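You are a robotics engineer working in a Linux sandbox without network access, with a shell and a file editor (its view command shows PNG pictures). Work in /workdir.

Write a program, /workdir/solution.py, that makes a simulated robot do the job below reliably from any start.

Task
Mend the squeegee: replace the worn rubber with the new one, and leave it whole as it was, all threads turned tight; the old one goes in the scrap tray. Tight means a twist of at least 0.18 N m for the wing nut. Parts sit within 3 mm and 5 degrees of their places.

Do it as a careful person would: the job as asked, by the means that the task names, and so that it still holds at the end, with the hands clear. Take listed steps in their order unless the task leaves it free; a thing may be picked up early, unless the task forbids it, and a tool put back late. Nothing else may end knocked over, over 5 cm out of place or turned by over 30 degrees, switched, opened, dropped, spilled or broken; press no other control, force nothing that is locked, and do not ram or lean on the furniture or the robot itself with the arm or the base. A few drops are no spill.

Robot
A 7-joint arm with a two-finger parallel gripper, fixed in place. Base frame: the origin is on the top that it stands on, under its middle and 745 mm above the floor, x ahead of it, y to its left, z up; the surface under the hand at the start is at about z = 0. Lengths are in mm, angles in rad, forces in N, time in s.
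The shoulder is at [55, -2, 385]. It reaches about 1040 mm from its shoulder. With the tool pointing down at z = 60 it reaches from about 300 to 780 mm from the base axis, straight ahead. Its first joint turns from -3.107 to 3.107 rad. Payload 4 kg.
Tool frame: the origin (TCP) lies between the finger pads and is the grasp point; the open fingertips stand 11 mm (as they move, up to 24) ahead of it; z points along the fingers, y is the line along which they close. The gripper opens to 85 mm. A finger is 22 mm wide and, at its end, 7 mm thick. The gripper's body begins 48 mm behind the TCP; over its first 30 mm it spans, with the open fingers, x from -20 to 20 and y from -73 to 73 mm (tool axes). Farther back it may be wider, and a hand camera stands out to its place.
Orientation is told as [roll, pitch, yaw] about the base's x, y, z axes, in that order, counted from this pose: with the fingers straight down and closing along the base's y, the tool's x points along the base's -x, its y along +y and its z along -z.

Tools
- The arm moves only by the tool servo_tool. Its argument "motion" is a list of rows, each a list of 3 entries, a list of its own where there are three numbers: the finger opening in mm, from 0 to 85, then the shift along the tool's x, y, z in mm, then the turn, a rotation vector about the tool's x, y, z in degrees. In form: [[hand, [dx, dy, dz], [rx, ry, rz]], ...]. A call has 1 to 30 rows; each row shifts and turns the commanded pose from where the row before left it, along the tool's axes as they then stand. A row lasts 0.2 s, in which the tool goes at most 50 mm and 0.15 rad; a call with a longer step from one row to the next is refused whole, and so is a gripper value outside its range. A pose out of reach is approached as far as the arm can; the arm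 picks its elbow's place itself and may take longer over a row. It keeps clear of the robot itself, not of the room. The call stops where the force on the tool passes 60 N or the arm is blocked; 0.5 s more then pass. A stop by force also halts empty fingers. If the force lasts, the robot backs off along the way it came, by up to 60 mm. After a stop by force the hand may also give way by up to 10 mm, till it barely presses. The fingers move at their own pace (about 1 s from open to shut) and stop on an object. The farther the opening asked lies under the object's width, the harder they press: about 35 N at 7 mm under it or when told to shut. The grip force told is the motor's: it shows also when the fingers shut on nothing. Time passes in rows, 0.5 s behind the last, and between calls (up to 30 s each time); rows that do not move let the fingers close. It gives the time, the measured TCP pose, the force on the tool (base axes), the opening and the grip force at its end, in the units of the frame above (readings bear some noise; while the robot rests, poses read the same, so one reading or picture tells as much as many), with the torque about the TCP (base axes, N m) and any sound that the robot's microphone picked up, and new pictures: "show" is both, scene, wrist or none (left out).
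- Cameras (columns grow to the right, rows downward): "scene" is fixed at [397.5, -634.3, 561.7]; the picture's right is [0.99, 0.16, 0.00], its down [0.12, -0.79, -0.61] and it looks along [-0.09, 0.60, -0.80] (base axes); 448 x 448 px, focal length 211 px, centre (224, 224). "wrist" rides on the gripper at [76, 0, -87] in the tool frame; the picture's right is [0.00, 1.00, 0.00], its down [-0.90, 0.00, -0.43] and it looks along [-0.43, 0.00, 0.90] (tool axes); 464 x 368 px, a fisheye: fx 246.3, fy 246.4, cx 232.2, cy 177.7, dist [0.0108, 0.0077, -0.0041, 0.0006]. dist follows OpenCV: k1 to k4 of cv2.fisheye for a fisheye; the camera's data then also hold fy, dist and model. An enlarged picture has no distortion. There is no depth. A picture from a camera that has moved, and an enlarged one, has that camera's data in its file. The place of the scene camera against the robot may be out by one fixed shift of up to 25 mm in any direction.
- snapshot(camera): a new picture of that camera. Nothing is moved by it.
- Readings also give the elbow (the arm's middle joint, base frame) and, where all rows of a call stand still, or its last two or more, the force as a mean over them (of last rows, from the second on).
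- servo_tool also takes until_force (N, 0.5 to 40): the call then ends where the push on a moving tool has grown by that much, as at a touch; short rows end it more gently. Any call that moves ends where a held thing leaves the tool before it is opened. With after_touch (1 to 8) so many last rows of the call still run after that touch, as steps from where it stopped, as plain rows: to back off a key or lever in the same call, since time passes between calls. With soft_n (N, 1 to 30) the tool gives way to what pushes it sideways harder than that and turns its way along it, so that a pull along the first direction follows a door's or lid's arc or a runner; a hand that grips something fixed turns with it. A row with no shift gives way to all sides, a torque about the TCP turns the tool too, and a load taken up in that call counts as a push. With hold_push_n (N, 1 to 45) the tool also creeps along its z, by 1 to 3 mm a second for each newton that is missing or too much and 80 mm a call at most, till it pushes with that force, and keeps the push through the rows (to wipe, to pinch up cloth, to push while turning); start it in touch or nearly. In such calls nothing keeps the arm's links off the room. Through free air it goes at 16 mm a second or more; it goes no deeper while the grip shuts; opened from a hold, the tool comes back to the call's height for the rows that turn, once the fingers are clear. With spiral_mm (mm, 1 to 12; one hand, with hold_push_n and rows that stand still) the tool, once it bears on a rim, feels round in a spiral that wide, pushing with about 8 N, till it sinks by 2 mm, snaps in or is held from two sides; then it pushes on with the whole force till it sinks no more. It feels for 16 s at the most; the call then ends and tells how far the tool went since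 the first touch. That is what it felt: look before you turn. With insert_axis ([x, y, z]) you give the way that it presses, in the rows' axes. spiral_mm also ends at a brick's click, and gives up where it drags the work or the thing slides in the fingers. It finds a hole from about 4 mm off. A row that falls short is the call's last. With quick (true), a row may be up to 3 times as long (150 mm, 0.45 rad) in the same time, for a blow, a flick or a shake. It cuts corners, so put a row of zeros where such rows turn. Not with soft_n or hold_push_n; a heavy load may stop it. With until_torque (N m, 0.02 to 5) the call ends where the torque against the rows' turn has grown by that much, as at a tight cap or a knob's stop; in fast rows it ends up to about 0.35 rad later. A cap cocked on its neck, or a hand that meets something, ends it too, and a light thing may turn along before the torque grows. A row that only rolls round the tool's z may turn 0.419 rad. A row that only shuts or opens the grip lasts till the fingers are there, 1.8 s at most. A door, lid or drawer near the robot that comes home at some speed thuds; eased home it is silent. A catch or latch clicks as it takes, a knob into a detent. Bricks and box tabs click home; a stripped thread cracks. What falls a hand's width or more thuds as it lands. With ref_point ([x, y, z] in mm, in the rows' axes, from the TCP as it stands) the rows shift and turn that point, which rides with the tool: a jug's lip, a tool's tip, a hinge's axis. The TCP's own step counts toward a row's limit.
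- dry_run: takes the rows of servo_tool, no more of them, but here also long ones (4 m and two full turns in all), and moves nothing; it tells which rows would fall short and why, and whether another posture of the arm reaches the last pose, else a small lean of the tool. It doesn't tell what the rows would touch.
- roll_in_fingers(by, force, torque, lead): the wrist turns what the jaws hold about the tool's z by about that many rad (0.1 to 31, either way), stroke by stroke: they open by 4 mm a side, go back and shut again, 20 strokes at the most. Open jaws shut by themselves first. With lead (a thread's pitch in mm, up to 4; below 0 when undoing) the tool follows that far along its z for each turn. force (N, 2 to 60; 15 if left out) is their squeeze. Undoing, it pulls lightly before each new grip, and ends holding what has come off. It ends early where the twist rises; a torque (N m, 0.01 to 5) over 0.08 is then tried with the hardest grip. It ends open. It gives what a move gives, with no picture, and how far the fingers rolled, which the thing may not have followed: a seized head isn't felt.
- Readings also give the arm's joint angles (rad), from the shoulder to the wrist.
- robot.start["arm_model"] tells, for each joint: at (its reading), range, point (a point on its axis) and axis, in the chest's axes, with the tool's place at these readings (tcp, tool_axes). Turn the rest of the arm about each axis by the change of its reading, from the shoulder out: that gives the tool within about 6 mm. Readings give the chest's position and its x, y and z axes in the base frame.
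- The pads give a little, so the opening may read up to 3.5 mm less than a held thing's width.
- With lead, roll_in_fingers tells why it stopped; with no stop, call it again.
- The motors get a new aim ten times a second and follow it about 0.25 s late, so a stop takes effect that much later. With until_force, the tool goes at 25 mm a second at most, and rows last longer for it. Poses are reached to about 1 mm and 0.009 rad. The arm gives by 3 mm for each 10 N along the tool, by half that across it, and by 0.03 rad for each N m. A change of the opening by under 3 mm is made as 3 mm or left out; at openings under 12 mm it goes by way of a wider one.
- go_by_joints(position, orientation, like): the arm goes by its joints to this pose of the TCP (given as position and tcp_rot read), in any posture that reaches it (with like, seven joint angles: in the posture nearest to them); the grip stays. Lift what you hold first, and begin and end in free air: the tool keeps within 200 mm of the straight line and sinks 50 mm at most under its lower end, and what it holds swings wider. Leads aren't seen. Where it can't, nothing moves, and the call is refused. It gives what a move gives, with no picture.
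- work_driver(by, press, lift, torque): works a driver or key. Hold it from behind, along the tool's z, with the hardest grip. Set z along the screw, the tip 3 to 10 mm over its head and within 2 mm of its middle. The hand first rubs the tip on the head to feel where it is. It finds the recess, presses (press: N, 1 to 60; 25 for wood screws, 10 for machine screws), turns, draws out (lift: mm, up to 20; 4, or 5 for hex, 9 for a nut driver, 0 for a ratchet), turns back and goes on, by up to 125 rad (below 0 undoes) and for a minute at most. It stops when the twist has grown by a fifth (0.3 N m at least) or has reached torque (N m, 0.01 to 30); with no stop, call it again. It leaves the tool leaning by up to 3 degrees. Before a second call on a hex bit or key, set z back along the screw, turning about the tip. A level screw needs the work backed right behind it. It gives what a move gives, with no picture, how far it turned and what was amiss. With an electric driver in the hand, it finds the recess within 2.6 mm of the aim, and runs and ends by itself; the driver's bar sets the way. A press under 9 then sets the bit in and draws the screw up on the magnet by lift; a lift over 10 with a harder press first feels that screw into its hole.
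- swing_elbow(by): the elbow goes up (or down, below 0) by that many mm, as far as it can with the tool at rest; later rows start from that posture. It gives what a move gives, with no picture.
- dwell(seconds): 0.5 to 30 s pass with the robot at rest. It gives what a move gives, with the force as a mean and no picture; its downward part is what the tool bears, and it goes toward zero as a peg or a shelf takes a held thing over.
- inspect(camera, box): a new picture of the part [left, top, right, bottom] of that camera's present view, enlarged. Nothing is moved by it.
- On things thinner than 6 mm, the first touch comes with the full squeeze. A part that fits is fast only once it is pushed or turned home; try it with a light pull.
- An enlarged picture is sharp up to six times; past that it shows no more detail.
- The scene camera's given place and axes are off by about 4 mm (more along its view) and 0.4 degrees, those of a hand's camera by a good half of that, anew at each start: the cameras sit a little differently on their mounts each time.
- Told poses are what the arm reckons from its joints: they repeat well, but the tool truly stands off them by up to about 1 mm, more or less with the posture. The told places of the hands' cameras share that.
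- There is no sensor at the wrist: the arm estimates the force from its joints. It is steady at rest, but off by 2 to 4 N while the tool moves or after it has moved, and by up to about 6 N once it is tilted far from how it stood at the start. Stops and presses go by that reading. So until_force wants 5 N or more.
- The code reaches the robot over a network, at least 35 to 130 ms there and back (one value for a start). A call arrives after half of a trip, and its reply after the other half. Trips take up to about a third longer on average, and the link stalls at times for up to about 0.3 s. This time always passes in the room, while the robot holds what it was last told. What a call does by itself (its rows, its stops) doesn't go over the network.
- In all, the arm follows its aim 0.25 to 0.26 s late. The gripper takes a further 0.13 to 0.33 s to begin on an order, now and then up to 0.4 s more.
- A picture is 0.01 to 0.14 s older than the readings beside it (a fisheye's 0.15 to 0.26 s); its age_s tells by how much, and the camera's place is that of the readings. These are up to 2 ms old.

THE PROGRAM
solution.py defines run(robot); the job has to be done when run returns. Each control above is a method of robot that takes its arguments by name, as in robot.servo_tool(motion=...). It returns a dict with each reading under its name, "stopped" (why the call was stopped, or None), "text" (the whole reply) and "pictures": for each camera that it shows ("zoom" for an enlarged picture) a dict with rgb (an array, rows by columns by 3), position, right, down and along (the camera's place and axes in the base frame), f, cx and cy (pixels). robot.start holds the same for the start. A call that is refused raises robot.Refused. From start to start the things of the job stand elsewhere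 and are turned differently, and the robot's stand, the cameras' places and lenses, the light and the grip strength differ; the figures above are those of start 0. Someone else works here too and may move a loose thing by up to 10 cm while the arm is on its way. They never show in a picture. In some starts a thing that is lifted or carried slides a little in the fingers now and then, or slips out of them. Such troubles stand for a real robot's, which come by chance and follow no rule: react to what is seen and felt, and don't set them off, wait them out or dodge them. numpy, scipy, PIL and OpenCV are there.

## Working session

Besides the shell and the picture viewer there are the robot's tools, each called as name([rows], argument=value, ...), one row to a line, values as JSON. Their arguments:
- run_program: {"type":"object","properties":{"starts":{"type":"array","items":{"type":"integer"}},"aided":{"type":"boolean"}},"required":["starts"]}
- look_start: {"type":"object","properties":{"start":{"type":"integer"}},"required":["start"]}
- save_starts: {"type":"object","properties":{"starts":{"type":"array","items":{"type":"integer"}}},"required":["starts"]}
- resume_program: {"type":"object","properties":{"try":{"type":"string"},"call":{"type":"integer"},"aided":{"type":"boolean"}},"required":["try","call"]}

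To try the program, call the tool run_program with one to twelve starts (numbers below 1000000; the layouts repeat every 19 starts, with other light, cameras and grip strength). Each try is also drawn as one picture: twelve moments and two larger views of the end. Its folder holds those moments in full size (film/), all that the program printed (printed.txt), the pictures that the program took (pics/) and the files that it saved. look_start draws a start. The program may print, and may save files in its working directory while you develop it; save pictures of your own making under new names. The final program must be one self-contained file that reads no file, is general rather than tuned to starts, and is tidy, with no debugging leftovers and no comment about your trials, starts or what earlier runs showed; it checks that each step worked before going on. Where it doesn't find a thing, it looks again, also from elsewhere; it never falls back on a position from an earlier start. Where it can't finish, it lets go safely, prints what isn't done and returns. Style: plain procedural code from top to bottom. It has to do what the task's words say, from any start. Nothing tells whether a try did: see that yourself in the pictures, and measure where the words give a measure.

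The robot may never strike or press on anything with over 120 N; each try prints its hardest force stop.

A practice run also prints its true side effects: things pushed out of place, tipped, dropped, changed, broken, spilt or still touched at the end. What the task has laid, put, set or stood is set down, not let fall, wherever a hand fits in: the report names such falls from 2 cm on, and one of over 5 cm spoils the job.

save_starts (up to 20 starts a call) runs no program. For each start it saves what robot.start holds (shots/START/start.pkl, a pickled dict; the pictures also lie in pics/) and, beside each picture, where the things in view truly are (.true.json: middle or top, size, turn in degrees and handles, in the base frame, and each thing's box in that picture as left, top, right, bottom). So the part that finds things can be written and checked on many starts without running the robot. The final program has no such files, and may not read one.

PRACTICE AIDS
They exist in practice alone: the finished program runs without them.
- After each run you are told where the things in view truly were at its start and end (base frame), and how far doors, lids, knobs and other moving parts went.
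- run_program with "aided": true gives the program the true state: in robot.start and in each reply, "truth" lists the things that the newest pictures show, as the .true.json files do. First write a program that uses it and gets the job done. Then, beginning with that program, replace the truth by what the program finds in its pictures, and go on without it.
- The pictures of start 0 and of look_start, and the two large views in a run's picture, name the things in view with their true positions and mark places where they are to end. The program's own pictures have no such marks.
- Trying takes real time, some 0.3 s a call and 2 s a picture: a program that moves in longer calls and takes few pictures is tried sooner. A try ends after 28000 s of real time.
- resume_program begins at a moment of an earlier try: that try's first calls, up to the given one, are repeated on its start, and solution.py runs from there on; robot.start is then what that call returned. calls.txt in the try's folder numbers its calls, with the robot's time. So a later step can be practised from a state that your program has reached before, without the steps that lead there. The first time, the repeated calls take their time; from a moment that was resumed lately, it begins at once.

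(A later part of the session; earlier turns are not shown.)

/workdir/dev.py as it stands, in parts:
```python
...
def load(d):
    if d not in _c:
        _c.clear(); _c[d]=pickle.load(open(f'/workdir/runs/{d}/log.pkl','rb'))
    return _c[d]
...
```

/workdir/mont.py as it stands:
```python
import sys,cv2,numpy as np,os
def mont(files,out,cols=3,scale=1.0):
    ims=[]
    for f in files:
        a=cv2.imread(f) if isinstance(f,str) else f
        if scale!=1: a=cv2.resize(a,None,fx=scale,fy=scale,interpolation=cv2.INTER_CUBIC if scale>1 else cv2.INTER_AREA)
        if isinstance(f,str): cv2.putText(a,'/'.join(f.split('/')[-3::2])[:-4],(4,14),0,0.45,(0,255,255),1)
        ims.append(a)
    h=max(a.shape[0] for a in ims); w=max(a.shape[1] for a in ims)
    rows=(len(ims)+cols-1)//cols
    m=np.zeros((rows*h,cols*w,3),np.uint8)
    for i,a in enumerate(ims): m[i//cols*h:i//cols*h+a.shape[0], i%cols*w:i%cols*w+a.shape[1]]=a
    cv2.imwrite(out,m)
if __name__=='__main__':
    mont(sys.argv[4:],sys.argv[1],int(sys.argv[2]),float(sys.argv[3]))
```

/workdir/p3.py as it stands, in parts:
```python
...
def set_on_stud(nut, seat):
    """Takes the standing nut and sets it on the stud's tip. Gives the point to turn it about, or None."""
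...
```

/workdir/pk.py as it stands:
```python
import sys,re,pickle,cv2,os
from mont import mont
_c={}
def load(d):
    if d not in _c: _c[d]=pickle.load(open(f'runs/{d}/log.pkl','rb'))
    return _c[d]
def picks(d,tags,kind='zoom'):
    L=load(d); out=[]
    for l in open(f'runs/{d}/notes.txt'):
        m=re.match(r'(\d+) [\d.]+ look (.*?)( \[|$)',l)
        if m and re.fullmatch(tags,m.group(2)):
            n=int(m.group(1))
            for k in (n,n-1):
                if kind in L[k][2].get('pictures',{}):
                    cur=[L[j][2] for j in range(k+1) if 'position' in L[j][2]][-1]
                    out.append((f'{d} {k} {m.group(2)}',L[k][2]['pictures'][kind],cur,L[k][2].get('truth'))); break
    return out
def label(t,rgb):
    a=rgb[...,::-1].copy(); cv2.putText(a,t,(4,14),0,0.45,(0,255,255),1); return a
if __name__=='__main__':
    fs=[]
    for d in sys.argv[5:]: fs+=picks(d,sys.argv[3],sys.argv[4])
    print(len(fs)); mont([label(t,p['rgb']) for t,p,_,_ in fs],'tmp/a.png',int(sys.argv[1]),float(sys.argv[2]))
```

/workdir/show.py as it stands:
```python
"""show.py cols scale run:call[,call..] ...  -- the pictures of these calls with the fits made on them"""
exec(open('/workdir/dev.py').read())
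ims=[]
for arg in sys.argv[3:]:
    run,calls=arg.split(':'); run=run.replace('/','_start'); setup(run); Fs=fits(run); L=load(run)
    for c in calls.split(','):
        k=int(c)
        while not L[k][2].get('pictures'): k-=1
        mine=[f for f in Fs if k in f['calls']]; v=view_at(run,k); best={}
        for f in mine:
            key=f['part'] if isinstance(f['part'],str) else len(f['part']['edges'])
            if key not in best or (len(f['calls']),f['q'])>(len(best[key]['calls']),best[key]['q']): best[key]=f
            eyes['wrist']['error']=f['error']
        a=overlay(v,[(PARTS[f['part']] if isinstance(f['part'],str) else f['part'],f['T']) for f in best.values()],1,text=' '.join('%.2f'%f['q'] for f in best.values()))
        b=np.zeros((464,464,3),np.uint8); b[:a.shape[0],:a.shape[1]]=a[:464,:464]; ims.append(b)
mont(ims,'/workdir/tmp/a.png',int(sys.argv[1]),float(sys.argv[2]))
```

run_program(starts=[0,1,2,3,4,5,6,8,10,11,17,18], aided=true)

```text
start 0: the program ran to its end; ended at 1211 s after 629 calls; force stops 0; side effects: none; picture: runs/011_start0/film.png
truly, at the start (base frame, mm): new rubber middle [48.0, -285.0, 14.0], turned -118.0 degrees; clamp bar middle [360.0, -235.0, 39.0], turned 0.0 degrees; wing nut middle [285.0, -235.0, 54.0], turned 0.0 degrees; wing nut middle [360.0, -235.0, 54.0], turned 0.0 degrees; wing nut middle [435.0, -235.0, 54.0], turned 0.0 degrees; worn rubber middle [360.0, -246.0, 29.0], turned 0.0 degrees; scrap top [680.0, -235.0, 4.0], turned 0.0 degrees; wooden rest middle [-1.0, -192.0, 8.0], turned 7.0 degrees; squeegee handle middle [360.0, -200.0, 34.0], turned 0.0 degrees
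truly, at the end (base frame, mm): new rubber middle [360.0, -246.0, 28.0], turned 0.0 degrees; clamp bar middle [359.0, -234.0, 39.0], turned 0.0 degrees; wing nut middle [284.0, -235.0, 54.0], turned 33.0 degrees; wing nut middle [359.0, -235.0, 54.0], turned 62.0 degrees; wing nut middle [434.0, -236.0, 54.0], turned 68.0 degrees; worn rubber middle [681.0, -232.0, 9.0], turned 0.0 degrees; scrap top [680.0, -235.0, 4.0], turned 0.0 degrees; squeegee handle middle [359.0, -200.0, 34.0], turned 0.0 degrees; leaflet middle [380.0, 82.0, 133.0], turned 8.0 degrees; scrap tray middle [680.0, -235.0, 13.0], turned 0.0 degrees; wooden rest middle [0.0, -192.0, 8.0], turned 7.0 degrees
The squeegee is mended.

start 1: the program ran to its end; ended at 1316 s after 663 calls; force stops 0; side effects: none; picture: runs/011_start1/film.png
truly, at the start (base frame, mm): new rubber middle [179.0, 306.0, 21.0], turned 1.0 degrees; clamp bar middle [460.0, 215.0, 39.0], turned 0.0 degrees; wing nut middle [385.0, 215.0, 54.0], turned 0.0 degrees; wing nut middle [460.0, 215.0, 54.0], turned 0.0 degrees; wing nut middle [535.0, 215.0, 54.0], turned 0.0 degrees; worn rubber middle [460.0, 204.0, 29.0], turned 0.0 degrees; scrap top [780.0, 215.0, 4.0], turned 0.0 degrees; squeegee handle middle [460.0, 250.0, 34.0], turned 0.0 degrees; scrap tray middle [780.0, 215.0, 13.0], turned 0.0 degrees
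truly, at the end (base frame, mm): new rubber middle [461.0, 203.0, 28.0], turned 0.0 degrees; clamp bar middle [461.0, 215.0, 39.0], turned 0.0 degrees; wing nut middle [386.0, 214.0, 54.0], turned 137.0 degrees; wing nut middle [461.0, 214.0, 55.0], turned 94.0 degrees; wing nut middle [536.0, 214.0, 54.0], turned 139.0 degrees; worn rubber middle [781.0, 217.0, 9.0], turned 0.0 degrees; scrap top [781.0, 215.0, 4.0], turned 0.0 degrees; squeegee handle middle [461.0, 250.0, 34.0], turned 0.0 degrees; leaflet middle [543.0, 459.0, 133.0], turned -2.0 degrees; wooden rest middle [179.0, 306.0, 8.0], turned 2.0 degrees; scrap tray middle [781.0, 215.0, 13.0], turned 0.0 degrees
The squeegee is mended.

start 2: the program ran to its end; ended at 1451 s after 701 calls; force stops 0; side effects: none; picture: runs/011_start2/film.png
truly, at the start (base frame, mm): new rubber middle [200.0, 301.0, 14.0], turned 91.0 degrees; clamp bar middle [360.0, 215.0, 39.0], turned 0.0 degrees; wing nut middle [285.0, 215.0, 54.0], turned 0.0 degrees; wing nut middle [360.0, 215.0, 54.0], turned 0.0 degrees; wing nut middle [435.0, 215.0, 54.0], turned 0.0 degrees; worn rubber middle [360.0, 204.0, 29.0], turned 0.0 degrees; scrap top [680.0, 215.0, 4.0], turned 0.0 degrees; leaflet middle [481.0, 485.0, 133.0], turned 6.0 degrees; squeegee handle middle [360.0, 250.0, 34.0], turned 0.0 degrees
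truly, at the end (base frame, mm): new rubber middle [360.0, 204.0, 28.0], turned -180.0 degrees; clamp bar middle [360.0, 215.0, 39.0], turned 0.0 degrees; wing nut middle [284.0, 215.0, 54.0], turned 124.0 degrees; wing nut middle [359.0, 215.0, 54.0], turned 120.0 degrees; wing nut middle [434.0, 215.0, 54.0], turned 137.0 degrees; worn rubber middle [682.0, 218.0, 9.0], turned 0.0 degrees; scrap top [680.0, 215.0, 4.0], turned 0.0 degrees; squeegee handle middle [359.0, 251.0, 34.0], turned 0.0 degrees; leaflet middle [481.0, 485.0, 133.0], turned 6.0 degrees; scrap tray middle [680.0, 215.0, 13.0], turned 0.0 degrees; wooden rest middle [40.0, 194.0, 8.0], turned 0.0 degrees
The squeegee is mended.

start 3: the program ran to its end; ended at 1533 s after 777 calls; force stops 0; side effects: none; picture: runs/011_start3/film.png
truly, at the start (base frame, mm): new rubber middle [318.0, -381.0, 5.0], turned -173.0 degrees; clamp bar middle [460.0, -135.0, 39.0], turned 0.0 degrees; wing nut middle [385.0, -135.0, 54.0], turned 0.0 degrees; wing nut middle [460.0, -135.0, 54.0], turned 0.0 degrees; wing nut middle [535.0, -135.0, 54.0], turned 0.0 degrees; worn rubber middle [460.0, -146.0, 29.0], turned 0.0 degrees; scrap top [780.0, -135.0, 4.0], turned 0.0 degrees; squeegee handle middle [460.0, -100.0, 34.0], turned 0.0 degrees; wooden rest middle [306.0, -265.0, 8.0], turned -31.0 degrees; scrap tray middle [780.0, -135.0, 13.0], turned 0.0 degrees
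truly, at the end (base frame, mm): new rubber middle [460.0, -146.0, 28.0], turned 0.0 degrees; clamp bar middle [460.0, -135.0, 39.0], turned 0.0 degrees; wing nut middle [385.0, -135.0, 54.0], turned 84.0 degrees; wing nut middle [460.0, -135.0, 54.0], turned 59.0 degrees; wing nut middle [535.0, -136.0, 54.0], turned -86.0 degrees; worn rubber middle [781.0, -132.0, 9.0], turned 0.0 degrees; scrap top [780.0, -135.0, 4.0], turned 0.0 degrees; squeegee handle middle [460.0, -100.0, 34.0], turned 0.0 degrees; wooden rest middle [306.0, -265.0, 8.0], turned -31.0 degrees; leaflet middle [379.0, 186.0, 133.0], turned -3.0 degrees; scrap tray middle [780.0, -135.0, 13.0], turned 0.0 degrees
The squeegee is mended.

start 4: the program ran to its end; ended at 1377 s after 701 calls; force stops 0; side effects: none; picture: runs/011_start4/film.png
truly, at the start (base frame, mm): new rubber middle [215.0, 236.0, 14.0], turned 80.0 degrees; clamp bar middle [460.0, 215.0, 39.0], turned 0.0 degrees; wing nut middle [385.0, 215.0, 54.0], turned 0.0 degrees; wing nut middle [460.0, 215.0, 54.0], turned 0.0 degrees; wing nut middle [535.0, 215.0, 54.0], turned 0.0 degrees; worn rubber middle [460.0, 204.0, 29.0], turned 0.0 degrees; scrap top [780.0, 215.0, 4.0], turned 0.0 degrees; squeegee handle middle [460.0, 250.0, 34.0], turned 0.0 degrees; wooden rest middle [90.0, 182.0, 8.0], turned -6.0 degrees; leaflet middle [451.0, 559.0, 133.0], turned 2.0 degrees
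truly, at the end (base frame, mm): new rubber middle [460.0, 205.0, 28.0], turned 0.0 degrees; clamp bar middle [460.0, 215.0, 39.0], turned 0.0 degrees; wing nut middle [385.0, 216.0, 54.0], turned 129.0 degrees; wing nut middle [460.0, 216.0, 54.0], turned 138.0 degrees; wing nut middle [535.0, 216.0, 55.0], turned 85.0 degrees; worn rubber middle [780.0, 218.0, 9.0], turned 0.0 degrees; scrap top [780.0, 215.0, 4.0], turned 0.0 degrees; squeegee handle middle [460.0, 251.0, 34.0], turned 0.0 degrees; leaflet middle [451.0, 559.0, 133.0], turned 2.0 degrees; scrap tray middle [780.0, 215.0, 13.0], turned 0.0 degrees; wooden rest middle [89.0, 182.0, 8.0], turned -6.0 degrees
The squeegee is mended.

start 5: the program ran to its end; ended at 1243 s after 622 calls; force stops 0; side effects: none; picture: runs/011_start5/film.png
truly, at the start (base frame, mm): new rubber middle [294.0, 277.0, 14.0], turned -81.0 degrees; clamp bar middle [460.0, 215.0, 39.0], turned 0.0 degrees; wing nut middle [385.0, 215.0, 54.0], turned 0.0 degrees; wing nut middle [460.0, 215.0, 54.0], turned 0.0 degrees; wing nut middle [535.0, 215.0, 54.0], turned 0.0 degrees; worn rubber middle [460.0, 204.0, 29.0], turned 0.0 degrees; scrap top [780.0, 215.0, 4.0], turned 0.0 degrees; squeegee handle middle [460.0, 250.0, 34.0], turned 0.0 degrees; leaflet middle [546.0, 528.0, 133.0], turned 5.0 degrees; wooden rest middle [140.0, 194.0, 8.0], turned 0.0 degrees
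truly, at the end (base frame, mm): new rubber middle [459.0, 204.0, 28.0], turned 0.0 degrees; clamp bar middle [459.0, 215.0, 39.0], turned 0.0 degrees; wing nut middle [385.0, 215.0, 54.0], turned 129.0 degrees; wing nut middle [460.0, 215.0, 54.0], turned 110.0 degrees; wing nut middle [535.0, 214.0, 54.0], turned 118.0 degrees; worn rubber middle [780.0, 218.0, 9.0], turned 0.0 degrees; scrap top [780.0, 215.0, 4.0], turned 0.0 degrees; squeegee handle middle [460.0, 250.0, 34.0], turned 0.0 degrees; leaflet middle [546.0, 528.0, 133.0], turned 5.0 degrees; wooden rest middle [140.0, 194.0, 8.0], turned 0.0 degrees; scrap tray middle [780.0, 215.0, 13.0], turned 0.0 degrees
The squeegee is mended.

start 6: the program ran to its end; ended at 1253 s after 628 calls; force stops 0; side effects: none; picture: runs/011_start6/film.png
truly, at the start (base frame, mm): new rubber middle [105.0, 243.0, 21.0], turned 4.0 degrees; clamp bar middle [460.0, 215.0, 39.0], turned 0.0 degrees; wing nut middle [385.0, 215.0, 54.0], turned 0.0 degrees; wing nut middle [460.0, 215.0, 54.0], turned 0.0 degrees; wing nut middle [535.0, 215.0, 54.0], turned 0.0 degrees; worn rubber middle [460.0, 204.0, 29.0], turned 0.0 degrees; scrap top [780.0, 215.0, 4.0], turned 0.0 degrees; leaflet middle [417.0, 443.0, 133.0], turned 7.0 degrees; squeegee handle middle [460.0, 250.0, 34.0], turned 0.0 degrees; wooden rest middle [105.0, 243.0, 8.0], turned 4.0 degrees
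truly, at the end (base frame, mm): new rubber middle [459.0, 204.0, 28.0], turned 0.0 degrees; clamp bar middle [459.0, 215.0, 39.0], turned 0.0 degrees; wing nut middle [384.0, 216.0, 54.0], turned 154.0 degrees; wing nut middle [459.0, 215.0, 54.0], turned 131.0 degrees; wing nut middle [534.0, 215.0, 54.0], turned 128.0 degrees; worn rubber middle [780.0, 217.0, 9.0], turned 0.0 degrees; scrap top [781.0, 215.0, 4.0], turned 0.0 degrees; squeegee handle middle [459.0, 251.0, 34.0], turned 0.0 degrees; leaflet middle [417.0, 443.0, 133.0], turned 7.0 degrees; scrap tray middle [781.0, 215.0, 13.0], turned 0.0 degrees; wooden rest middle [105.0, 243.0, 8.0], turned 5.0 degrees
The squeegee is mended.

start 8: the program ran to its end; ended at 1807 s after 1207 calls; force stops 0; side effects: none; picture: runs/011_start8/film.png
truly, at the start (base frame, mm): new rubber middle [828.0, 259.0, 21.0], turned -160.0 degrees; clamp bar middle [490.0, 235.0, 39.0], turned 180.0 degrees; wing nut middle [565.0, 235.0, 54.0], turned 180.0 degrees; wing nut middle [490.0, 235.0, 54.0], turned 180.0 degrees; wing nut middle [415.0, 235.0, 54.0], turned 180.0 degrees; worn rubber middle [490.0, 246.0, 29.0], turned 180.0 degrees; scrap top [170.0, 235.0, 4.0], turned 180.0 degrees; leaflet middle [538.0, -99.0, 133.0], turned -176.0 degrees; squeegee handle middle [490.0, 199.0, 34.0], turned 180.0 degrees
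truly, at the end (base frame, mm): new rubber middle [490.0, 245.0, 28.0], turned 180.0 degrees; clamp bar middle [489.0, 234.0, 39.0], turned 180.0 degrees; wing nut middle [490.0, 234.0, 54.0], turned -38.0 degrees; wing nut middle [351.0, 275.0, 6.0], turned 110.0 degrees; worn rubber middle [169.0, 233.0, 9.0], turned 180.0 degrees; scrap top [170.0, 234.0, 4.0], turned 180.0 degrees; squeegee handle middle [490.0, 199.0, 34.0], turned 180.0 degrees; scrap tray middle [170.0, 234.0, 13.0], turned 180.0 degrees
Stopped, because a wing nut can't be set aside. Not done: tighten the third nut, check the squeegee.

start 10: the program ran to its end; ended at 1238 s after 628 calls; force stops 0; side effects: none; picture: runs/011_start10/film.png
truly, at the start (base frame, mm): new rubber middle [152.0, 268.0, 16.0], turned 163.0 degrees; clamp bar middle [460.0, 215.0, 39.0], turned 0.0 degrees; wing nut middle [385.0, 215.0, 54.0], turned 0.0 degrees; wing nut middle [460.0, 215.0, 54.0], turned 0.0 degrees; wing nut middle [535.0, 215.0, 54.0], turned 0.0 degrees; worn rubber middle [460.0, 204.0, 29.0], turned 0.0 degrees; scrap top [780.0, 215.0, 4.0], turned 0.0 degrees; squeegee handle middle [460.0, 250.0, 34.0], turned 0.0 degrees; leaflet middle [562.0, 505.0, 133.0], turned 4.0 degrees; wooden rest middle [132.0, 319.0, 8.0], turned -20.0 degrees
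truly, at the end (base frame, mm): new rubber middle [460.0, 203.0, 28.0], turned 0.0 degrees; clamp bar middle [460.0, 215.0, 39.0], turned 0.0 degrees; wing nut middle [384.0, 215.0, 54.0], turned 135.0 degrees; wing nut middle [459.0, 215.0, 54.0], turned 132.0 degrees; wing nut middle [534.0, 215.0, 54.0], turned 121.0 degrees; worn rubber middle [781.0, 218.0, 9.0], turned 0.0 degrees; scrap top [780.0, 215.0, 4.0], turned 0.0 degrees; squeegee handle middle [459.0, 251.0, 34.0], turned 0.0 degrees; leaflet middle [562.0, 505.0, 133.0], turned 4.0 degrees; scrap tray middle [780.0, 215.0, 13.0], turned 0.0 degrees; wooden rest middle [132.0, 319.0, 8.0], turned -20.0 degrees
The squeegee is mended.

start 11: the program ran to its end; ended at 1565 s after 812 calls; force stops 0; side effects: none; picture: runs/011_start11/film.png
truly, at the start (base frame, mm): new rubber middle [386.0, 207.0, 5.0], turned 76.0 degrees; clamp bar middle [285.0, 360.0, 39.0], turned 90.0 degrees; wing nut middle [285.0, 285.0, 54.0], turned 90.0 degrees; wing nut middle [285.0, 360.0, 54.0], turned 90.0 degrees; wing nut middle [285.0, 435.0, 54.0], turned 90.0 degrees; worn rubber middle [296.0, 360.0, 29.0], turned 90.0 degrees; scrap top [285.0, 680.0, 4.0], turned 90.0 degrees; leaflet middle [-7.0, 455.0, 133.0], turned 70.0 degrees; squeegee handle middle [249.0, 360.0, 34.0], turned 90.0 degrees; scrap tray middle [285.0, 680.0, 13.0], turned 90.0 degrees
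truly, at the end (base frame, mm): new rubber middle [295.0, 360.0, 28.0], turned 90.0 degrees; clamp bar middle [285.0, 360.0, 39.0], turned 90.0 degrees; wing nut middle [284.0, 284.0, 55.0], turned 176.0 degrees; wing nut middle [285.0, 359.0, 54.0], turned 165.0 degrees; wing nut middle [285.0, 434.0, 54.0], turned 165.0 degrees; worn rubber middle [283.0, 682.0, 9.0], turned 90.0 degrees; scrap top [285.0, 681.0, 4.0], turned 90.0 degrees; squeegee handle middle [249.0, 360.0, 34.0], turned 90.0 degrees; leaflet middle [-7.0, 455.0, 133.0], turned 70.0 degrees; wooden rest middle [314.0, 52.0, 8.0], turned 98.0 degrees; scrap tray middle [285.0, 681.0, 13.0], turned 90.0 degrees
The squeegee is mended.

start 17: the program ran to its end; ended at 1336 s after 695 calls; force stops 0; side effects: none; picture: runs/011_start17/film.png
truly, at the start (base frame, mm): new rubber middle [146.0, -267.0, 5.0], turned -20.0 degrees; clamp bar middle [460.0, -185.0, 39.0], turned 0.0 degrees; wing nut middle [385.0, -185.0, 54.0], turned 0.0 degrees; wing nut middle [460.0, -185.0, 54.0], turned 0.0 degrees; worn rubber middle [460.0, -196.0, 29.0], turned 0.0 degrees; scrap top [780.0, -185.0, 4.0], turned 0.0 degrees; squeegee handle middle [460.0, -150.0, 34.0], turned 0.0 degrees; wooden rest middle [157.0, -192.0, 8.0], turned -9.0 degrees
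truly, at the end (base frame, mm): new rubber middle [461.0, -195.0, 28.0], turned 0.0 degrees; clamp bar middle [461.0, -184.0, 39.0], turned 0.0 degrees; wing nut middle [385.0, -184.0, 54.0], turned 68.0 degrees; wing nut middle [460.0, -185.0, 54.0], turned 73.0 degrees; wing nut middle [535.0, -185.0, 54.0], turned -100.0 degrees; worn rubber middle [782.0, -183.0, 9.0], turned 0.0 degrees; scrap top [781.0, -185.0, 4.0], turned 0.0 degrees; squeegee handle middle [461.0, -149.0, 34.0], turned 0.0 degrees; leaflet middle [426.0, 92.0, 133.0], turned -15.0 degrees; wooden rest middle [157.0, -192.0, 8.0], turned -9.0 degrees; scrap tray middle [781.0, -185.0, 13.0], turned 0.0 degrees
The squeegee is mended.

start 18: the program ran to its end; ended at 1318 s after 691 calls; force stops 0; side effects: none; picture: runs/011_start18/film.png
truly, at the start (base frame, mm): new rubber middle [223.0, -245.0, 7.0], turned -133.0 degrees; clamp bar middle [456.0, 124.0, 39.0], turned 45.0 degrees; wing nut middle [403.0, 71.0, 54.0], turned 45.0 degrees; wing nut middle [456.0, 124.0, 54.0], turned 45.0 degrees; wing nut middle [509.0, 177.0, 54.0], turned 45.0 degrees; worn rubber middle [464.0, 116.0, 29.0], turned 45.0 degrees; scrap top [682.0, 350.0, 4.0], turned 45.0 degrees; squeegee handle middle [431.0, 149.0, 34.0], turned 45.0 degrees
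truly, at the end (base frame, mm): new rubber middle [464.0, 116.0, 28.0], turned 45.0 degrees; clamp bar middle [456.0, 124.0, 39.0], turned 45.0 degrees; wing nut middle [403.0, 71.0, 54.0], turned 124.0 degrees; wing nut middle [456.0, 124.0, 54.0], turned 125.0 degrees; wing nut middle [510.0, 176.0, 54.0], turned 120.0 degrees; worn rubber middle [683.0, 353.0, 9.0], turned 45.0 degrees; scrap top [683.0, 350.0, 4.0], turned 45.0 degrees; squeegee handle middle [431.0, 149.0, 34.0], turned 45.0 degrees; leaflet middle [325.0, 374.0, 133.0], turned 44.0 degrees; scrap tray middle [683.0, 350.0, 13.0], turned 45.0 degrees; wooden rest middle [253.0, -152.0, 8.0], turned 35.0 degrees
The squeegee is mended.
```

```bash
cd /workdir && cat > t14.py <<'EOF'
exec(open('/workdir/dev.py').read())
for run in ['011_start2','011_start4']:
    L=load(run); last=None
    for k,(n,kw,r) in enumerate(L):
        for x in r.get('truth') or []:
            if x['name']=='new rubber':
                key=(tuple(np.round(np.array(x['centre'])/5)),round(x['yaw']/5))
                if key!=last: print(run,k,{a:b for a,b in x.items() if a not in('box','boxes','name')})
                last=key
EOF
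python3 t14.py | cut -c1-260; for s in 0 1 2 3 4 5 6 8 10 11 17 18; do echo "== $s: $(grep -c LOST runs/011_start$s/notes.txt) lost, $(grep -c SEARCH runs/011_start$s/notes.txt) search, $(grep -c POSTURE runs/011_start$s/notes.txt) posture, $(grep -c REACH runs/011_start$s/notes.txt) reach, $(grep -c '= False' runs/011_start$s/notes.txt) false, $(grep -c 'lifted way' runs/011_start$s/notes.txt) lifted"; done
```

```text
011_start2 0 {'centre': [200.0, 301.0, 14.0], 'size': [220.0, 50.0, 9.0], 'yaw': 91.0, 'tilt': 20, 'foot_top_z': [0.0, 27.0]}
011_start2 396 {'centre': [200.0, 301.0, 71.0], 'size': [220.0, 50.0, 9.0], 'yaw': 90.0, 'tilt': 21, 'foot_top_z': [58.0, 85.0]}
011_start2 397 {'centre': [362.0, 202.0, 62.0], 'size': [220.0, 50.0, 9.0], 'yaw': 0.0, 'tilt': 1, 'foot_top_z': [57.0, 68.0]}
011_start2 398 {'centre': [362.0, 202.0, 63.0], 'size': [220.0, 50.0, 9.0], 'yaw': 0.0, 'tilt': 1, 'foot_top_z': [57.0, 68.0]}
011_start2 400 {'centre': [361.0, 203.0, 65.0], 'size': [220.0, 50.0, 9.0], 'yaw': 0.0, 'tilt': 1, 'foot_top_z': [59.0, 70.0]}
011_start2 401 {'centre': [361.0, 203.0, 61.0], 'size': [220.0, 50.0, 9.0], 'yaw': 0.0, 'tilt': 1, 'foot_top_z': [56.0, 67.0]}
011_start2 402 {'centre': [365.0, 151.0, 7.0], 'size': [220.0, 50.0, 9.0], 'yaw': 2.0, 'tilt': 175, 'foot_top_z': [0.0, 13.0]}
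011_start2 432 {'centre': [365.0, 150.0, 63.0], 'size': [220.0, 50.0, 9.0], 'yaw': 2.0, 'tilt': 180, 'foot_top_z': [58.0, 68.0]}
011_start2 433 {'centre': [363.0, 203.0, 63.0], 'size': [220.0, 50.0, 9.0], 'yaw': -180.0, 'tilt': 180, 'foot_top_z': [59.0, 68.0]}
011_start2 434 {'centre': [362.0, 202.0, 63.0], 'size': [220.0, 50.0, 9.0], 'yaw': -180.0, 'tilt': 180, 'foot_top_z': [58.0, 68.0]}
011_start2 436 {'centre': [361.0, 203.0, 64.0], 'size': [220.0, 50.0, 9.0], 'yaw': -180.0, 'tilt': 178, 'foot_top_z': [58.0, 70.0]}
011_start2 437 {'centre': [360.0, 204.0, 61.0], 'size': [220.0, 50.0, 9.0], 'yaw': 180.0, 'tilt': 178, 'foot_top_z': [55.0, 67.0]}
011_start2 438 {'centre': [362.0, 204.0, 29.0], 'size': [220.0, 50.0, 9.0], 'yaw': -180.0, 'tilt': 178, 'foot_top_z': [24.0, 34.0]}
011_start4 0 {'centre': [215.0, 236.0, 14.0], 'size': [220.0, 50.0, 9.0], 'yaw': 80.0, 'tilt': 17, 'foot_top_z': [0.0, 28.0]}
011_start4 371 {'centre': [214.0, 235.0, 71.0], 'size': [220.0, 50.0, 9.0], 'yaw': 80.0, 'tilt': 18, 'foot_top_z': [57.0, 85.0]}
011_start4 372 {'centre': [460.0, 206.0, 62.0], 'size': [220.0, 50.0, 9.0], 'yaw': 0.0, 'tilt': 0, 'foot_top_z': [58.0, 67.0]}
011_start4 373 {'centre': [460.0, 206.0, 63.0], 'size': [220.0, 50.0, 9.0], 'yaw': 0.0, 'tilt': 0, 'foot_top_z': [58.0, 67.0]}
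011_start4 376 {'centre': [461.0, 204.0, 61.0], 'size': [220.0, 50.0, 9.0], 'yaw': 0.0, 'tilt': 1, 'foot_top_z': [56.0, 66.0]}
011_start4 377 {'centre': [461.0, 204.0, 29.0], 'size': [220.0, 50.0, 9.0], 'yaw': 0.0, 'tilt': 1, 'foot_top_z': [24.0, 34.0]}
== 0: 0 lost, 0 search, 0 posture, 0 reach, 0 false, 0 lifted
== 1: 0 lost, 0 search, 0 posture, 0 reach, 0 false, 0 lifted
== 2: 1 lost, 1 search, 45 posture, 38 reach, 5 false, 0 lifted
== 3: 0 lost, 1 search, 0 posture, 0 reach, 1 false, 0 lifted
== 4: 0 lost, 0 search, 0 posture, 0 reach, 0 false, 1 lifted
== 5: 0 lost, 0 search, 0 posture, 0 reach, 0 false, 0 lifted
== 6: 0 lost, 0 search, 0 posture, 0 reach, 6 false, 0 lifted
== 8: 2 lost, 2 search, 248 posture, 114 reach, 179 false, 19 lifted
== 10: 0 lost, 0 search, 0 posture, 0 reach, 0 false, 1 lifted
== 11: 0 lost, 0 search, 0 posture, 0 reach, 1 false, 0 lifted
== 17: 0 lost, 1 search, 0 posture, 0 reach, 0 false, 0 lifted
== 18: 0 lost, 0 search, 0 posture, 0 reach, 4 false, 0 lifted
```

```bash
cd /workdir && cat > ev.sh <<'EOF'
# ev.sh run : the unusual events of each start
for d in runs/$1_start*; do echo "== $d"; grep -E "LOST|SEARCH|POSTURE|REACH|= False|= None.*set_on|set_on_stud.*None|lifted way|left the tool|thud|crack|blocked|passed|Error|TRY" $d/notes.txt | sed 's/ j \[.*//; s/a wing nut/nut/g; s/the new rubber/new/; s/the worn rubber/old/; s/the clamp bar/bar/; s/  */ /g; s/ F \[.*\] Tz [-0-9.]*//' | cut -c1-${2:-150} | head -${3:-14}; done
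EOF
sh ev.sh 011
```

```text
== runs/011_start0
== runs/011_start1
== runs/011_start10
371 712 lifted way 70.0 29 <-16.5 -11.0 82.6 y0.1 t175.1>
== runs/011_start11
645 1220 STOP row 1: the held thing left the tool () p [285.7, 437.3, 86.6] w 0.0
645 1222 screw_down [282.52, 435.08, 83.2] = False p [285.7, 437.3, 86.6] w 0.0
== runs/011_start17
552 1079 SEARCH nut <155.7 -104.0 -0.0 y-119.8 t0.0>
625 1176 set_on_stud nut = None
== runs/011_start18
379 709 take new = False ([-0.21, -11.14, 30.11] lean 0.0 roll -1.34 p [226.8, -248.5, 78.0] w 60.7
379 709 transfer = False
404 743 take new = False ([-0.14, -10.13, 30.3] lean 0.0 roll -1.34 p [227.3, -248.3, 77.8] w 60.7
404 743 transfer = False
== runs/011_start2
370 711 STOP row 1: the held thing left the tool () p [194.1, 255.0, 41.2] w 0.0
372 717 take new = False ([-44.5, -10.82, 27.2] lean 0.01 roll 0.1 p [187.0, 256.1, 84.9] w 60.8
372 717 transfer = False
402 761 STOP row 4: the held thing left the tool () p [316.1, 203.4, 79.9] w 29.9
405 766 LOST new <0.1 -0.2 33.0 y-0.3 t0.0>
405 766 slide_on_studs new = False
405 766 transfer = False
405 766 POSTURE [1.2, 0.7, 0.8, 2.3, 2.2, -0.6, -2.8]
408 769 POSTURE [1.1, 0.7, 0.9, 2.2, 2.2, -0.7, -2.7]
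411 771 SEARCH new <0.1 -0.2 33.0 y-0.3 t0.0>
411 771 POSTURE [1.2, 0.7, 0.9, 2.1, 2.2, -0.7, -2.9]
414 778 POSTURE [1.3, 0.5, 0.9, 2.0, 2.6, -0.8, -1.6]
417 784 POSTURE [0.9, 0.8, 1.0, 2.3, 2.0, -0.7, -2.1]
420 786 POSTURE [1.1, 0.8, 1.0, 2.2, 2.0, -0.8, -2.4]
== runs/011_start3
493 918 screw_down [386.71, -134.9, 83.22] = False p [386.7, -134.7, 83.0] w 8.1
705 1368 SEARCH nut <154.9 -106.4 0.0 y58.8 t0.0>
== runs/011_start4
371 711 lifted way 15.0 15 <0.7 -10.7 81.9 y-0.3 t179.8>
== runs/011_start5
== runs/011_start6
96 182 TRY ENGAGED
99 185 comes_off = False p [385.2, 215.4, 85.5] w 3.6
168 330 TRY ENGAGED
171 334 comes_off = False p [461.0, 215.6, 86.4] w 3.6
246 498 TRY ENGAGED
249 502 comes_off = False p [535.0, 214.5, 84.0] w 3.6
377 732 in_reach <-309.6 31.7 39.2 y4.3 t179.6> = False
378 732 in_reach <-319.6 31.0 41.3 y4.2 t166.2> = False
379 732 in_reach <-308.0 31.8 40.0 y4.2 t175.3> = False
== runs/011_start8
345 682 POSTURE [1.1, 0.7, -0.1, 2.5, -0.4, -0.1, -0.8]
571 1122 STOP row 6: the held thing left the tool () p [333.1, 340.6, 75.3] w 0.0
573 1126 LOST nut <156.1 -105.3 -0.0 y119.5 t0.0>
573 1126 set_on_stud nut = None
591 1145 SEARCH nut <156.1 -105.3 -0.0 y119.5 t0.0>
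622 1200 POSTURE [0.6, 1.5, -0.1, 2.5, 0.3, -1.9, 0.4]
625 1207 POSTURE [0.4, 1.6, -1.5, 1.5, -1.6, -1.5, 0.7]
628 1209 POSTURE [0.3, 1.6, -1.5, 1.7, -1.6, -1.5, 0.6]
629 1209 POSTURE [0.3, 1.6, -1.5, 1.7, -1.6, -1.5, 0.6]
634 1219 POSTURE [0.3, 1.5, -1.6, 1.7, -1.6, -1.5, 0.7]
635 1219 STOP (REACH: row 19 (row 19: joint 7 at its end ; short by 10.0 mm and 0.14 rad)) p [408.8, 246.9, 96.5] w 3.6
636 1223 STOP (REACH: row 1 (row 1: joint 7 at its end ; short by 8.0 mm and 0.105 rad)) p [408.9, 246.9, 96.7] w 3.6
636 1224 travel <65.1 15.0 96.3 y-56.5 t180.0> = False p [408.9, 246.9, 96.7] w 3.6
637 1224 POSTURE [-0.1, 1.6, -1.6, 1.9, -1.6, -1.7, 3.1]
```

```bash
cd /workdir && cat > nt.sh <<'EOF'
# nt.sh run/start from to : notes between two calls
f=runs/$(echo $1 | sed 's|/|_start|')/notes.txt
awk -v a=$2 -v b=$3 '$1>=a && $1<=b' $f | grep -v "${4:-POSTURE}" | sed 's/a wing nut/nut/g; s/the new rubber/new/; s/the worn rubber/old/; s/the clamp bar/bar/; s/  */ /g; s/ j \[.*//; s/; the commanded.*one//; s/stopped in //' | cut -c1-190
EOF
sh nt.sh 011/2 360 445; python3 show.py 3 1.0 011/2:399,426,429,435,445,362
```

```text
365 704 study new = (0.93 <-169.1 87.0 5.8 y90.9 t19.8>) err [1.1, -0.1, -0.3] yaw 0 tilt 20
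370 711 STOP row 1: the held thing left the tool () p [194.1, 255.0, 41.2] F [-0.8, -0.1, 1.1] Tz -0.09 w 0.0
372 717 take new = False ([-44.5, -10.82, 27.2] lean 0.01 roll 0.1 p [187.0, 256.1, 84.9] F [1.0, 0.1, -2.5] Tz -0.27 w 60.8
372 717 transfer = False
378 723 study new = (0.92 <-170.5 87.0 5.3 y89.7 t20.1>) err [0.7, -0.4, 0.3] yaw 0 tilt 20
384 735 measure_squeegee model = None (0.69 [361.67, 214.47] 0.26)
384 735 > transfer new (<0.0 0.0 24.0 y0.0 t0.0>) 1
390 743 study new = (0.93 <-170.3 87.0 5.2 y89.8 t19.9>) err [0.7, -0.3, 0.2] yaw 0 tilt 20
395 752 take new = True ([-45.15, -11.82, 26.4] lean 0.0 roll 0.11 p [192.6, 255.8, 34.3] F [-0.1, -0.3, 0.8] Tz -0.05 w 48.4
399 759 check_hold new = True (0.93 [0.59, -0.3, -1.1, -0.51, 0.36, 0.31] err [0.2, 0.2, -1.3] yaw 0 tilt 1)
402 761 STOP row 4: the held thing left the tool () p [316.1, 203.4, 79.9] F [-0.1, -0.5, -0.7] Tz 0.14 w 29.9
402 762 lower <-46.1 -11.1 51.6 y-0.1 t179.4> = 28.29 p [316.1, 203.4, 79.9] F [-0.1, -0.5, -0.7] Tz 0.14 w 29.9
405 766 LOST new <0.1 -0.2 33.0 y-0.3 t0.0>
405 766 slide_on_studs new = False
405 766 transfer = False
411 771 study new = (0.21 <30.7 -62.1 33.0 y-177.6 t0.0>) err [27.1, 13.5, 32.5] yaw 1 tilt 180
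411 771 SEARCH new <0.1 -0.2 33.0 y-0.3 t0.0>
414 778 candidate <4.4 -73.8 7.1 y-177.7 t1.1>
420 786 study new = (0.93 <3.9 -75.9 0.0 y-178.0 t0.0>) err [0.5, -0.4, -0.5] yaw 0 tilt 180
420 786 > transfer new (<0.0 0.0 24.0 y0.0 t0.0>) 2
426 792 study new = (0.92 <3.8 -75.9 0.0 y-178.0 t0.0>) err [0.4, -0.4, -0.5] yaw 0 tilt 180
431 800 take new = True ([30.16, -11.91, 23.2] lean 0.01 roll -0.46 p [334.8, 148.8, 23.5] F [0.0, -1.5, 0.5] Tz -0.05 w 48.4
435 809 check_hold new = True (0.9 [0.77, -0.51, -0.24, 2.22, -0.17, -0.25] err [1.1, 0.6, -0.6] yaw 0 tilt 180)
438 818 lower <29.3 -10.5 47.5 y-179.9 t177.9> = 0.22 p [391.6, 204.3, 47.7] F [-2.4, -1.3, 7.5] Tz -0.01 w 48.4
438 818 slide_on_studs new = True
440 820 transfer = True
```

View /workdir/tmp/a.png

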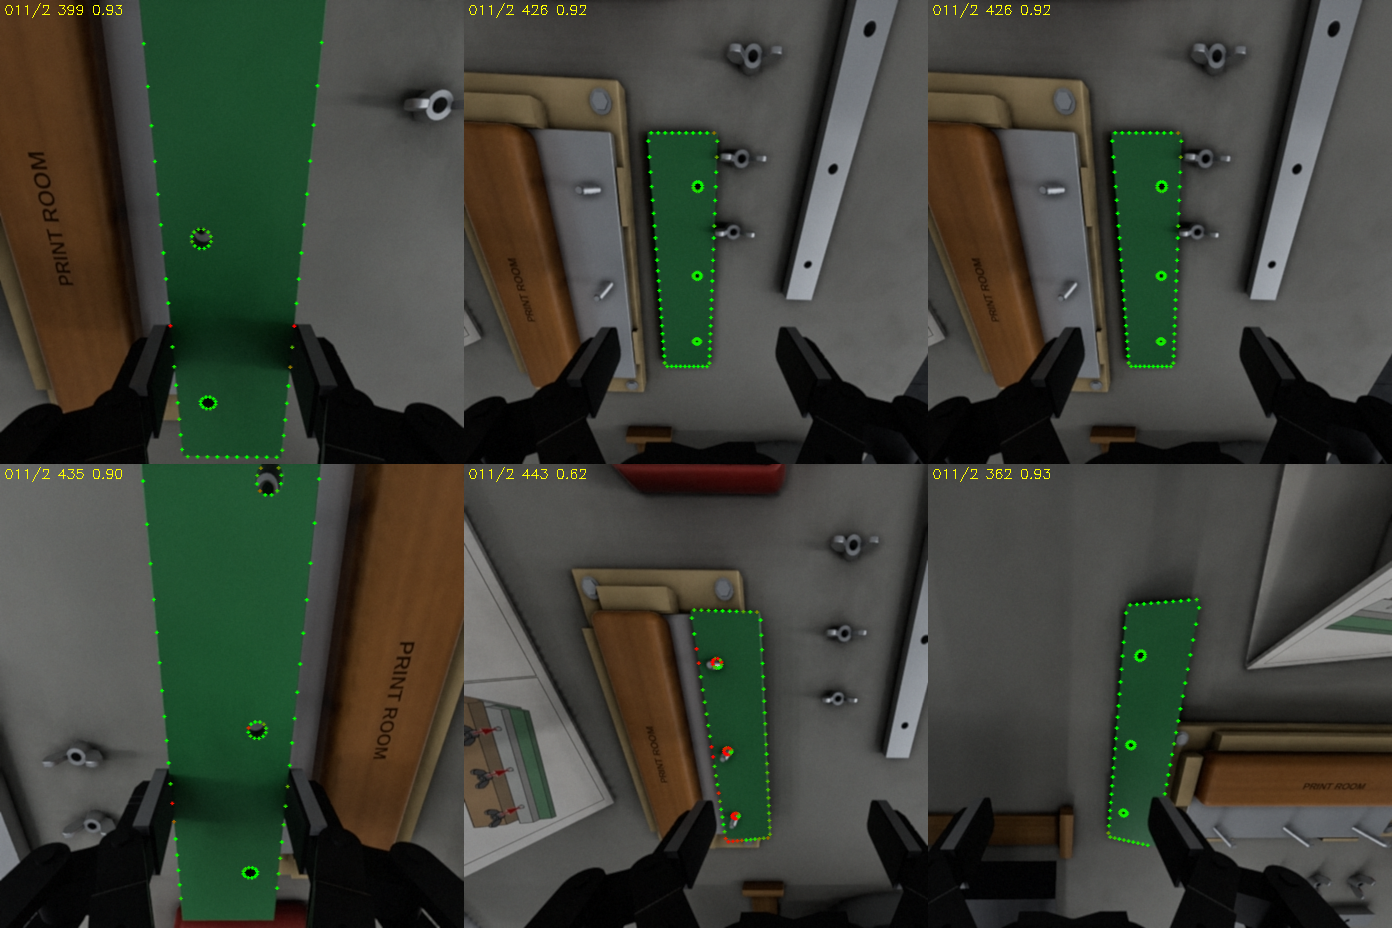

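```bash
cd /workdir && sh nt.sh 011/18 368 440 | cut -c1-150; echo; sh nt.sh 011/11 605 662| cut -c1-150; echo; sh nt.sh 011/3 455 500 | cut -c1-150;  python3 show.py 3 0.8 011/18:371,374 011/11:611 011/3:462 011/17:552 011/3:705
```

```text
372 700 study new = (0.93 <-424.5 -109.2 2.2 y-177.6 t4.2>) err [1.7, -0.1, 0.5] yaw 0 tilt 3
376 704 STOP row 8: touch () p [226.1, -247.2, 32.1] F [-0.1, 1.0, 1.3] Tz -0.08 w 60.7
379 709 take new = False ([-0.21, -11.14, 30.11] lean 0.0 roll -1.34 p [226.8, -248.5, 78.0] F [-0.7, 1.6, -0.2] Tz -0.23 w 60.7
379 709 transfer = False
385 713 study new = (0.83 <-424.6 -109.9 4.0 y-177.5 t0.0>) err [0.9, -0.3, 1.5] yaw 0 tilt 3
391 726 measure_squeegee model = None (0.71 [457.52, 123.69] 44.67)
391 726 > transfer new (<0.0 0.0 24.0 y-0.0 t0.0>) 1
397 735 study new = (0.94 <-424.1 -109.3 2.1 y-177.6 t4.2>) err [1.0, 0.0, 0.4] yaw 0 tilt 3
401 738 STOP row 9: touch () p [226.7, -247.3, 32.0] F [0.4, -0.5, 1.8] Tz -0.13 w 60.7
404 743 take new = False ([-0.14, -10.13, 30.3] lean 0.0 roll -1.34 p [227.3, -248.3, 77.8] F [0.4, 2.4, -0.4] Tz -0.19 w 60.7
404 743 transfer = False
410 748 study new = (0.84 <-424.4 -110.0 4.0 y-177.5 t0.0>) err [1.0, -0.4, 1.5] yaw 0 tilt 3
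416 760 measure_squeegee model = None (0.69 [457.7, 123.56] 44.71)
416 760 > transfer new (<-0.0 -0.0 24.0 y0.0 t0.0>) 2
422 769 study new = (0.86 <-424.7 -109.5 4.0 y-177.6 t0.0>) err [0.9, -0.5, 1.5] yaw 0 tilt 3
427 777 take new = True ([30.69, -11.05, 23.5] lean 0.0 roll -1.24 p [203.8, -267.7, 27.8] F [-0.5, 2.2, 2.0] Tz -0.02 w 48.0
431 786 check_hold new = True (0.94 [0.31, -0.77, -1.99, 0.39, 0.53, -0.59] err [0.5, 0.7, -0.4] yaw -1 tilt 3)
434 787 STOP row 9: touch () p [486.3, 138.6, 76.6] F [-1.5, 2.4, -0.1] Tz -0.08 w 48.0
434 790 lower <30.0 -9.9 49.4 y0.3 t179.2> = 27.16 p [486.3, 138.6, 76.6] F [-1.5, 2.4, -0.1] Tz -0.08 w 48.0
437 792 check_hold new = True (0.91 [-0.04, 0.08, 0.13, 0.2, -0.03, 0.04] err [0.2, 0.3, -0.3] yaw -0 tilt 3)
440 794 STOP row 8: touch () p [486.9, 138.9, 77.5] F [-0.7, 2.4, -0.2] Tz -0.03 w 48.0
440 796 lower <31.2 -9.9 49.5 y0.3 t179.1> = 27.97 p [486.9, 138.9, 77.5] F [-0.7, 2.4, -0.2] Tz -0.03 w 48.0

607 1127 stroke [282.52, 435.08, 84.8] = None p [285.1, 433.8, 84.6] F [5.9, -1.9, 1.3] Tz 0.06 w 3.6
610 1136 stroke [282.52, 435.08, 84.3] = None p [285.0, 433.9, 84.3] F [3.2, -1.5, 2.7] Tz -0.28 w 3.6
613 1146 stroke [282.52, 435.08, 83.8] = None p [285.1, 433.7, 84.1] F [3.2, -4.1, 0.8] Tz -0.21 w 3.6
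616 1156 stroke [282.52, 435.08, 83.3] = None p [284.9, 433.9, 82.2] F [2.5, -3.0, 1.5] Tz -0.23 w 3.6
619 1166 stroke [282.52, 435.08, 82.8] = None p [284.6, 434.3, 81.9] F [1.8, -0.8, 1.0] Tz 0.03 w 3.6
622 1178 stroke [282.52, 435.08, 82.29] = None p [284.7, 434.3, 82.6] F [1.8, -1.8, -1.3] Tz -0.05 w 3.6
625 1189 stroke [282.52, 435.08, 81.79] = None p [285.0, 433.7, 81.4] F [3.8, -1.1, 2.2] Tz -0.11 w 3.6
628 1195 STOP row 21: the torque grew by the amount asked () p [284.3, 434.2, 81.1] F [-0.5, -0.5, 0.8] Tz -0.4 w 3.6
628 1201 stroke [282.52, 435.08, 81.32] = row 21: the torque grew by the amount asked p [284.3, 434.2, 81.1] F [-0.5, -0.5, 0.8] Tz -0.4 w 3.6
636 1211 STOP row 5: the torque grew by the amount asked () p [283.6, 436.1, 81.8] F [0.4, -0.5, 1.0] Tz 0.77 w 5.8
636 1213 stroke [282.52, 435.08, 81.24] = row 5: the torque grew by the amount asked p [283.6, 436.1, 81.8] F [0.4, -0.5, 1.0] Tz 0.77 w 5.8
642 1217 STOP row 3: the torque grew by the amount asked () p [284.3, 436.2, 81.6] F [0.7, -0.8, 2.9] Tz 0.81 w 9.7
642 1218 stroke [282.52, 435.08, 81.2] = row 3: the torque grew by the amount asked p [284.3, 436.2, 81.6] F [0.7, -0.8, 2.9] Tz 0.81 w 9.7
645 1220 STOP row 1: the held thing left the tool () p [285.7, 437.3, 86.6] F [-0.9, -1.6, 2.6] Tz -0.05 w 0.0
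645 1222 screw_down [282.52, 435.08, 83.2] = False p [285.7, 437.3, 86.6] F [-0.9, -1.6, 2.6] Tz -0.05 w 0.0
659 1235 study nut = (0.81 <73.5 0.2 45.0 y21.7 t0.0>) err [-0.4, 0.7, 0.2] yaw 0 tilt 0
659 1235 > park_nut nut

455 832 stroke [386.71, -134.9, 84.79] = None p [386.1, -134.6, 84.2] F [-0.9, 0.3, -0.5] Tz 0.12 w 3.7
458 841 stroke [386.71, -134.9, 84.29] = None p [386.6, -135.1, 84.3] F [-4.4, -0.8, 0.7] Tz 0.2 w 3.7
461 849 stroke [386.71, -134.9, 83.79] = None p [385.5, -135.5, 83.1] F [-1.5, -4.1, -0.7] Tz 0.05 w 3.7
464 858 stroke [386.71, -134.9, 83.29] = None p [386.1, -134.9, 82.6] F [-0.7, -2.6, 0.0] Tz 0.14 w 3.7
467 866 stroke [386.71, -134.9, 82.79] = None p [386.2, -134.9, 82.7] F [0.4, 0.1, -1.6] Tz 0.01 w 3.7
470 876 stroke [386.71, -134.9, 82.29] = None p [386.0, -135.0, 81.9] F [-1.3, -1.9, 0.3] Tz 0.12 w 3.7
473 887 stroke [386.71, -134.9, 81.79] = None p [385.3, -135.5, 80.8] F [-0.5, -3.1, 0.2] Tz 0.15 w 3.7
476 893 STOP row 19: the torque grew by the amount asked () p [386.6, -135.6, 80.7] F [1.0, -0.1, 0.9] Tz -0.12 w 3.7
476 898 stroke [386.71, -134.9, 81.35] = row 19: the torque grew by the amount asked p [386.6, -135.6, 80.7] F [1.0, -0.1, 0.9] Tz -0.12 w 3.7
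484 908 STOP row 2: the torque grew by the amount asked () p [386.2, -135.3, 80.6] F [1.8, 0.3, -0.8] Tz 0.18 w 3.7
484 909 stroke [386.71, -134.9, 81.32] = row 2: the torque grew by the amount asked p [386.2, -135.3, 80.6] F [1.8, 0.3, -0.8] Tz 0.18 w 3.7
490 913 STOP row 5: the torque grew by the amount asked () p [386.6, -134.8, 80.7] F [1.0, -2.1, -0.5] Tz 0.77 w 8.5
490 915 stroke [386.71, -134.9, 81.22] = row 5: the torque grew by the amount asked p [386.6, -134.8, 80.7] F [1.0, -2.1, -0.5] Tz 0.77 w 8.5
493 918 screw_down [386.71, -134.9, 83.22] = False p [386.7, -134.7, 83.0] F [-0.9, -1.0, -0.7] Tz 0.69 w 8.1
```

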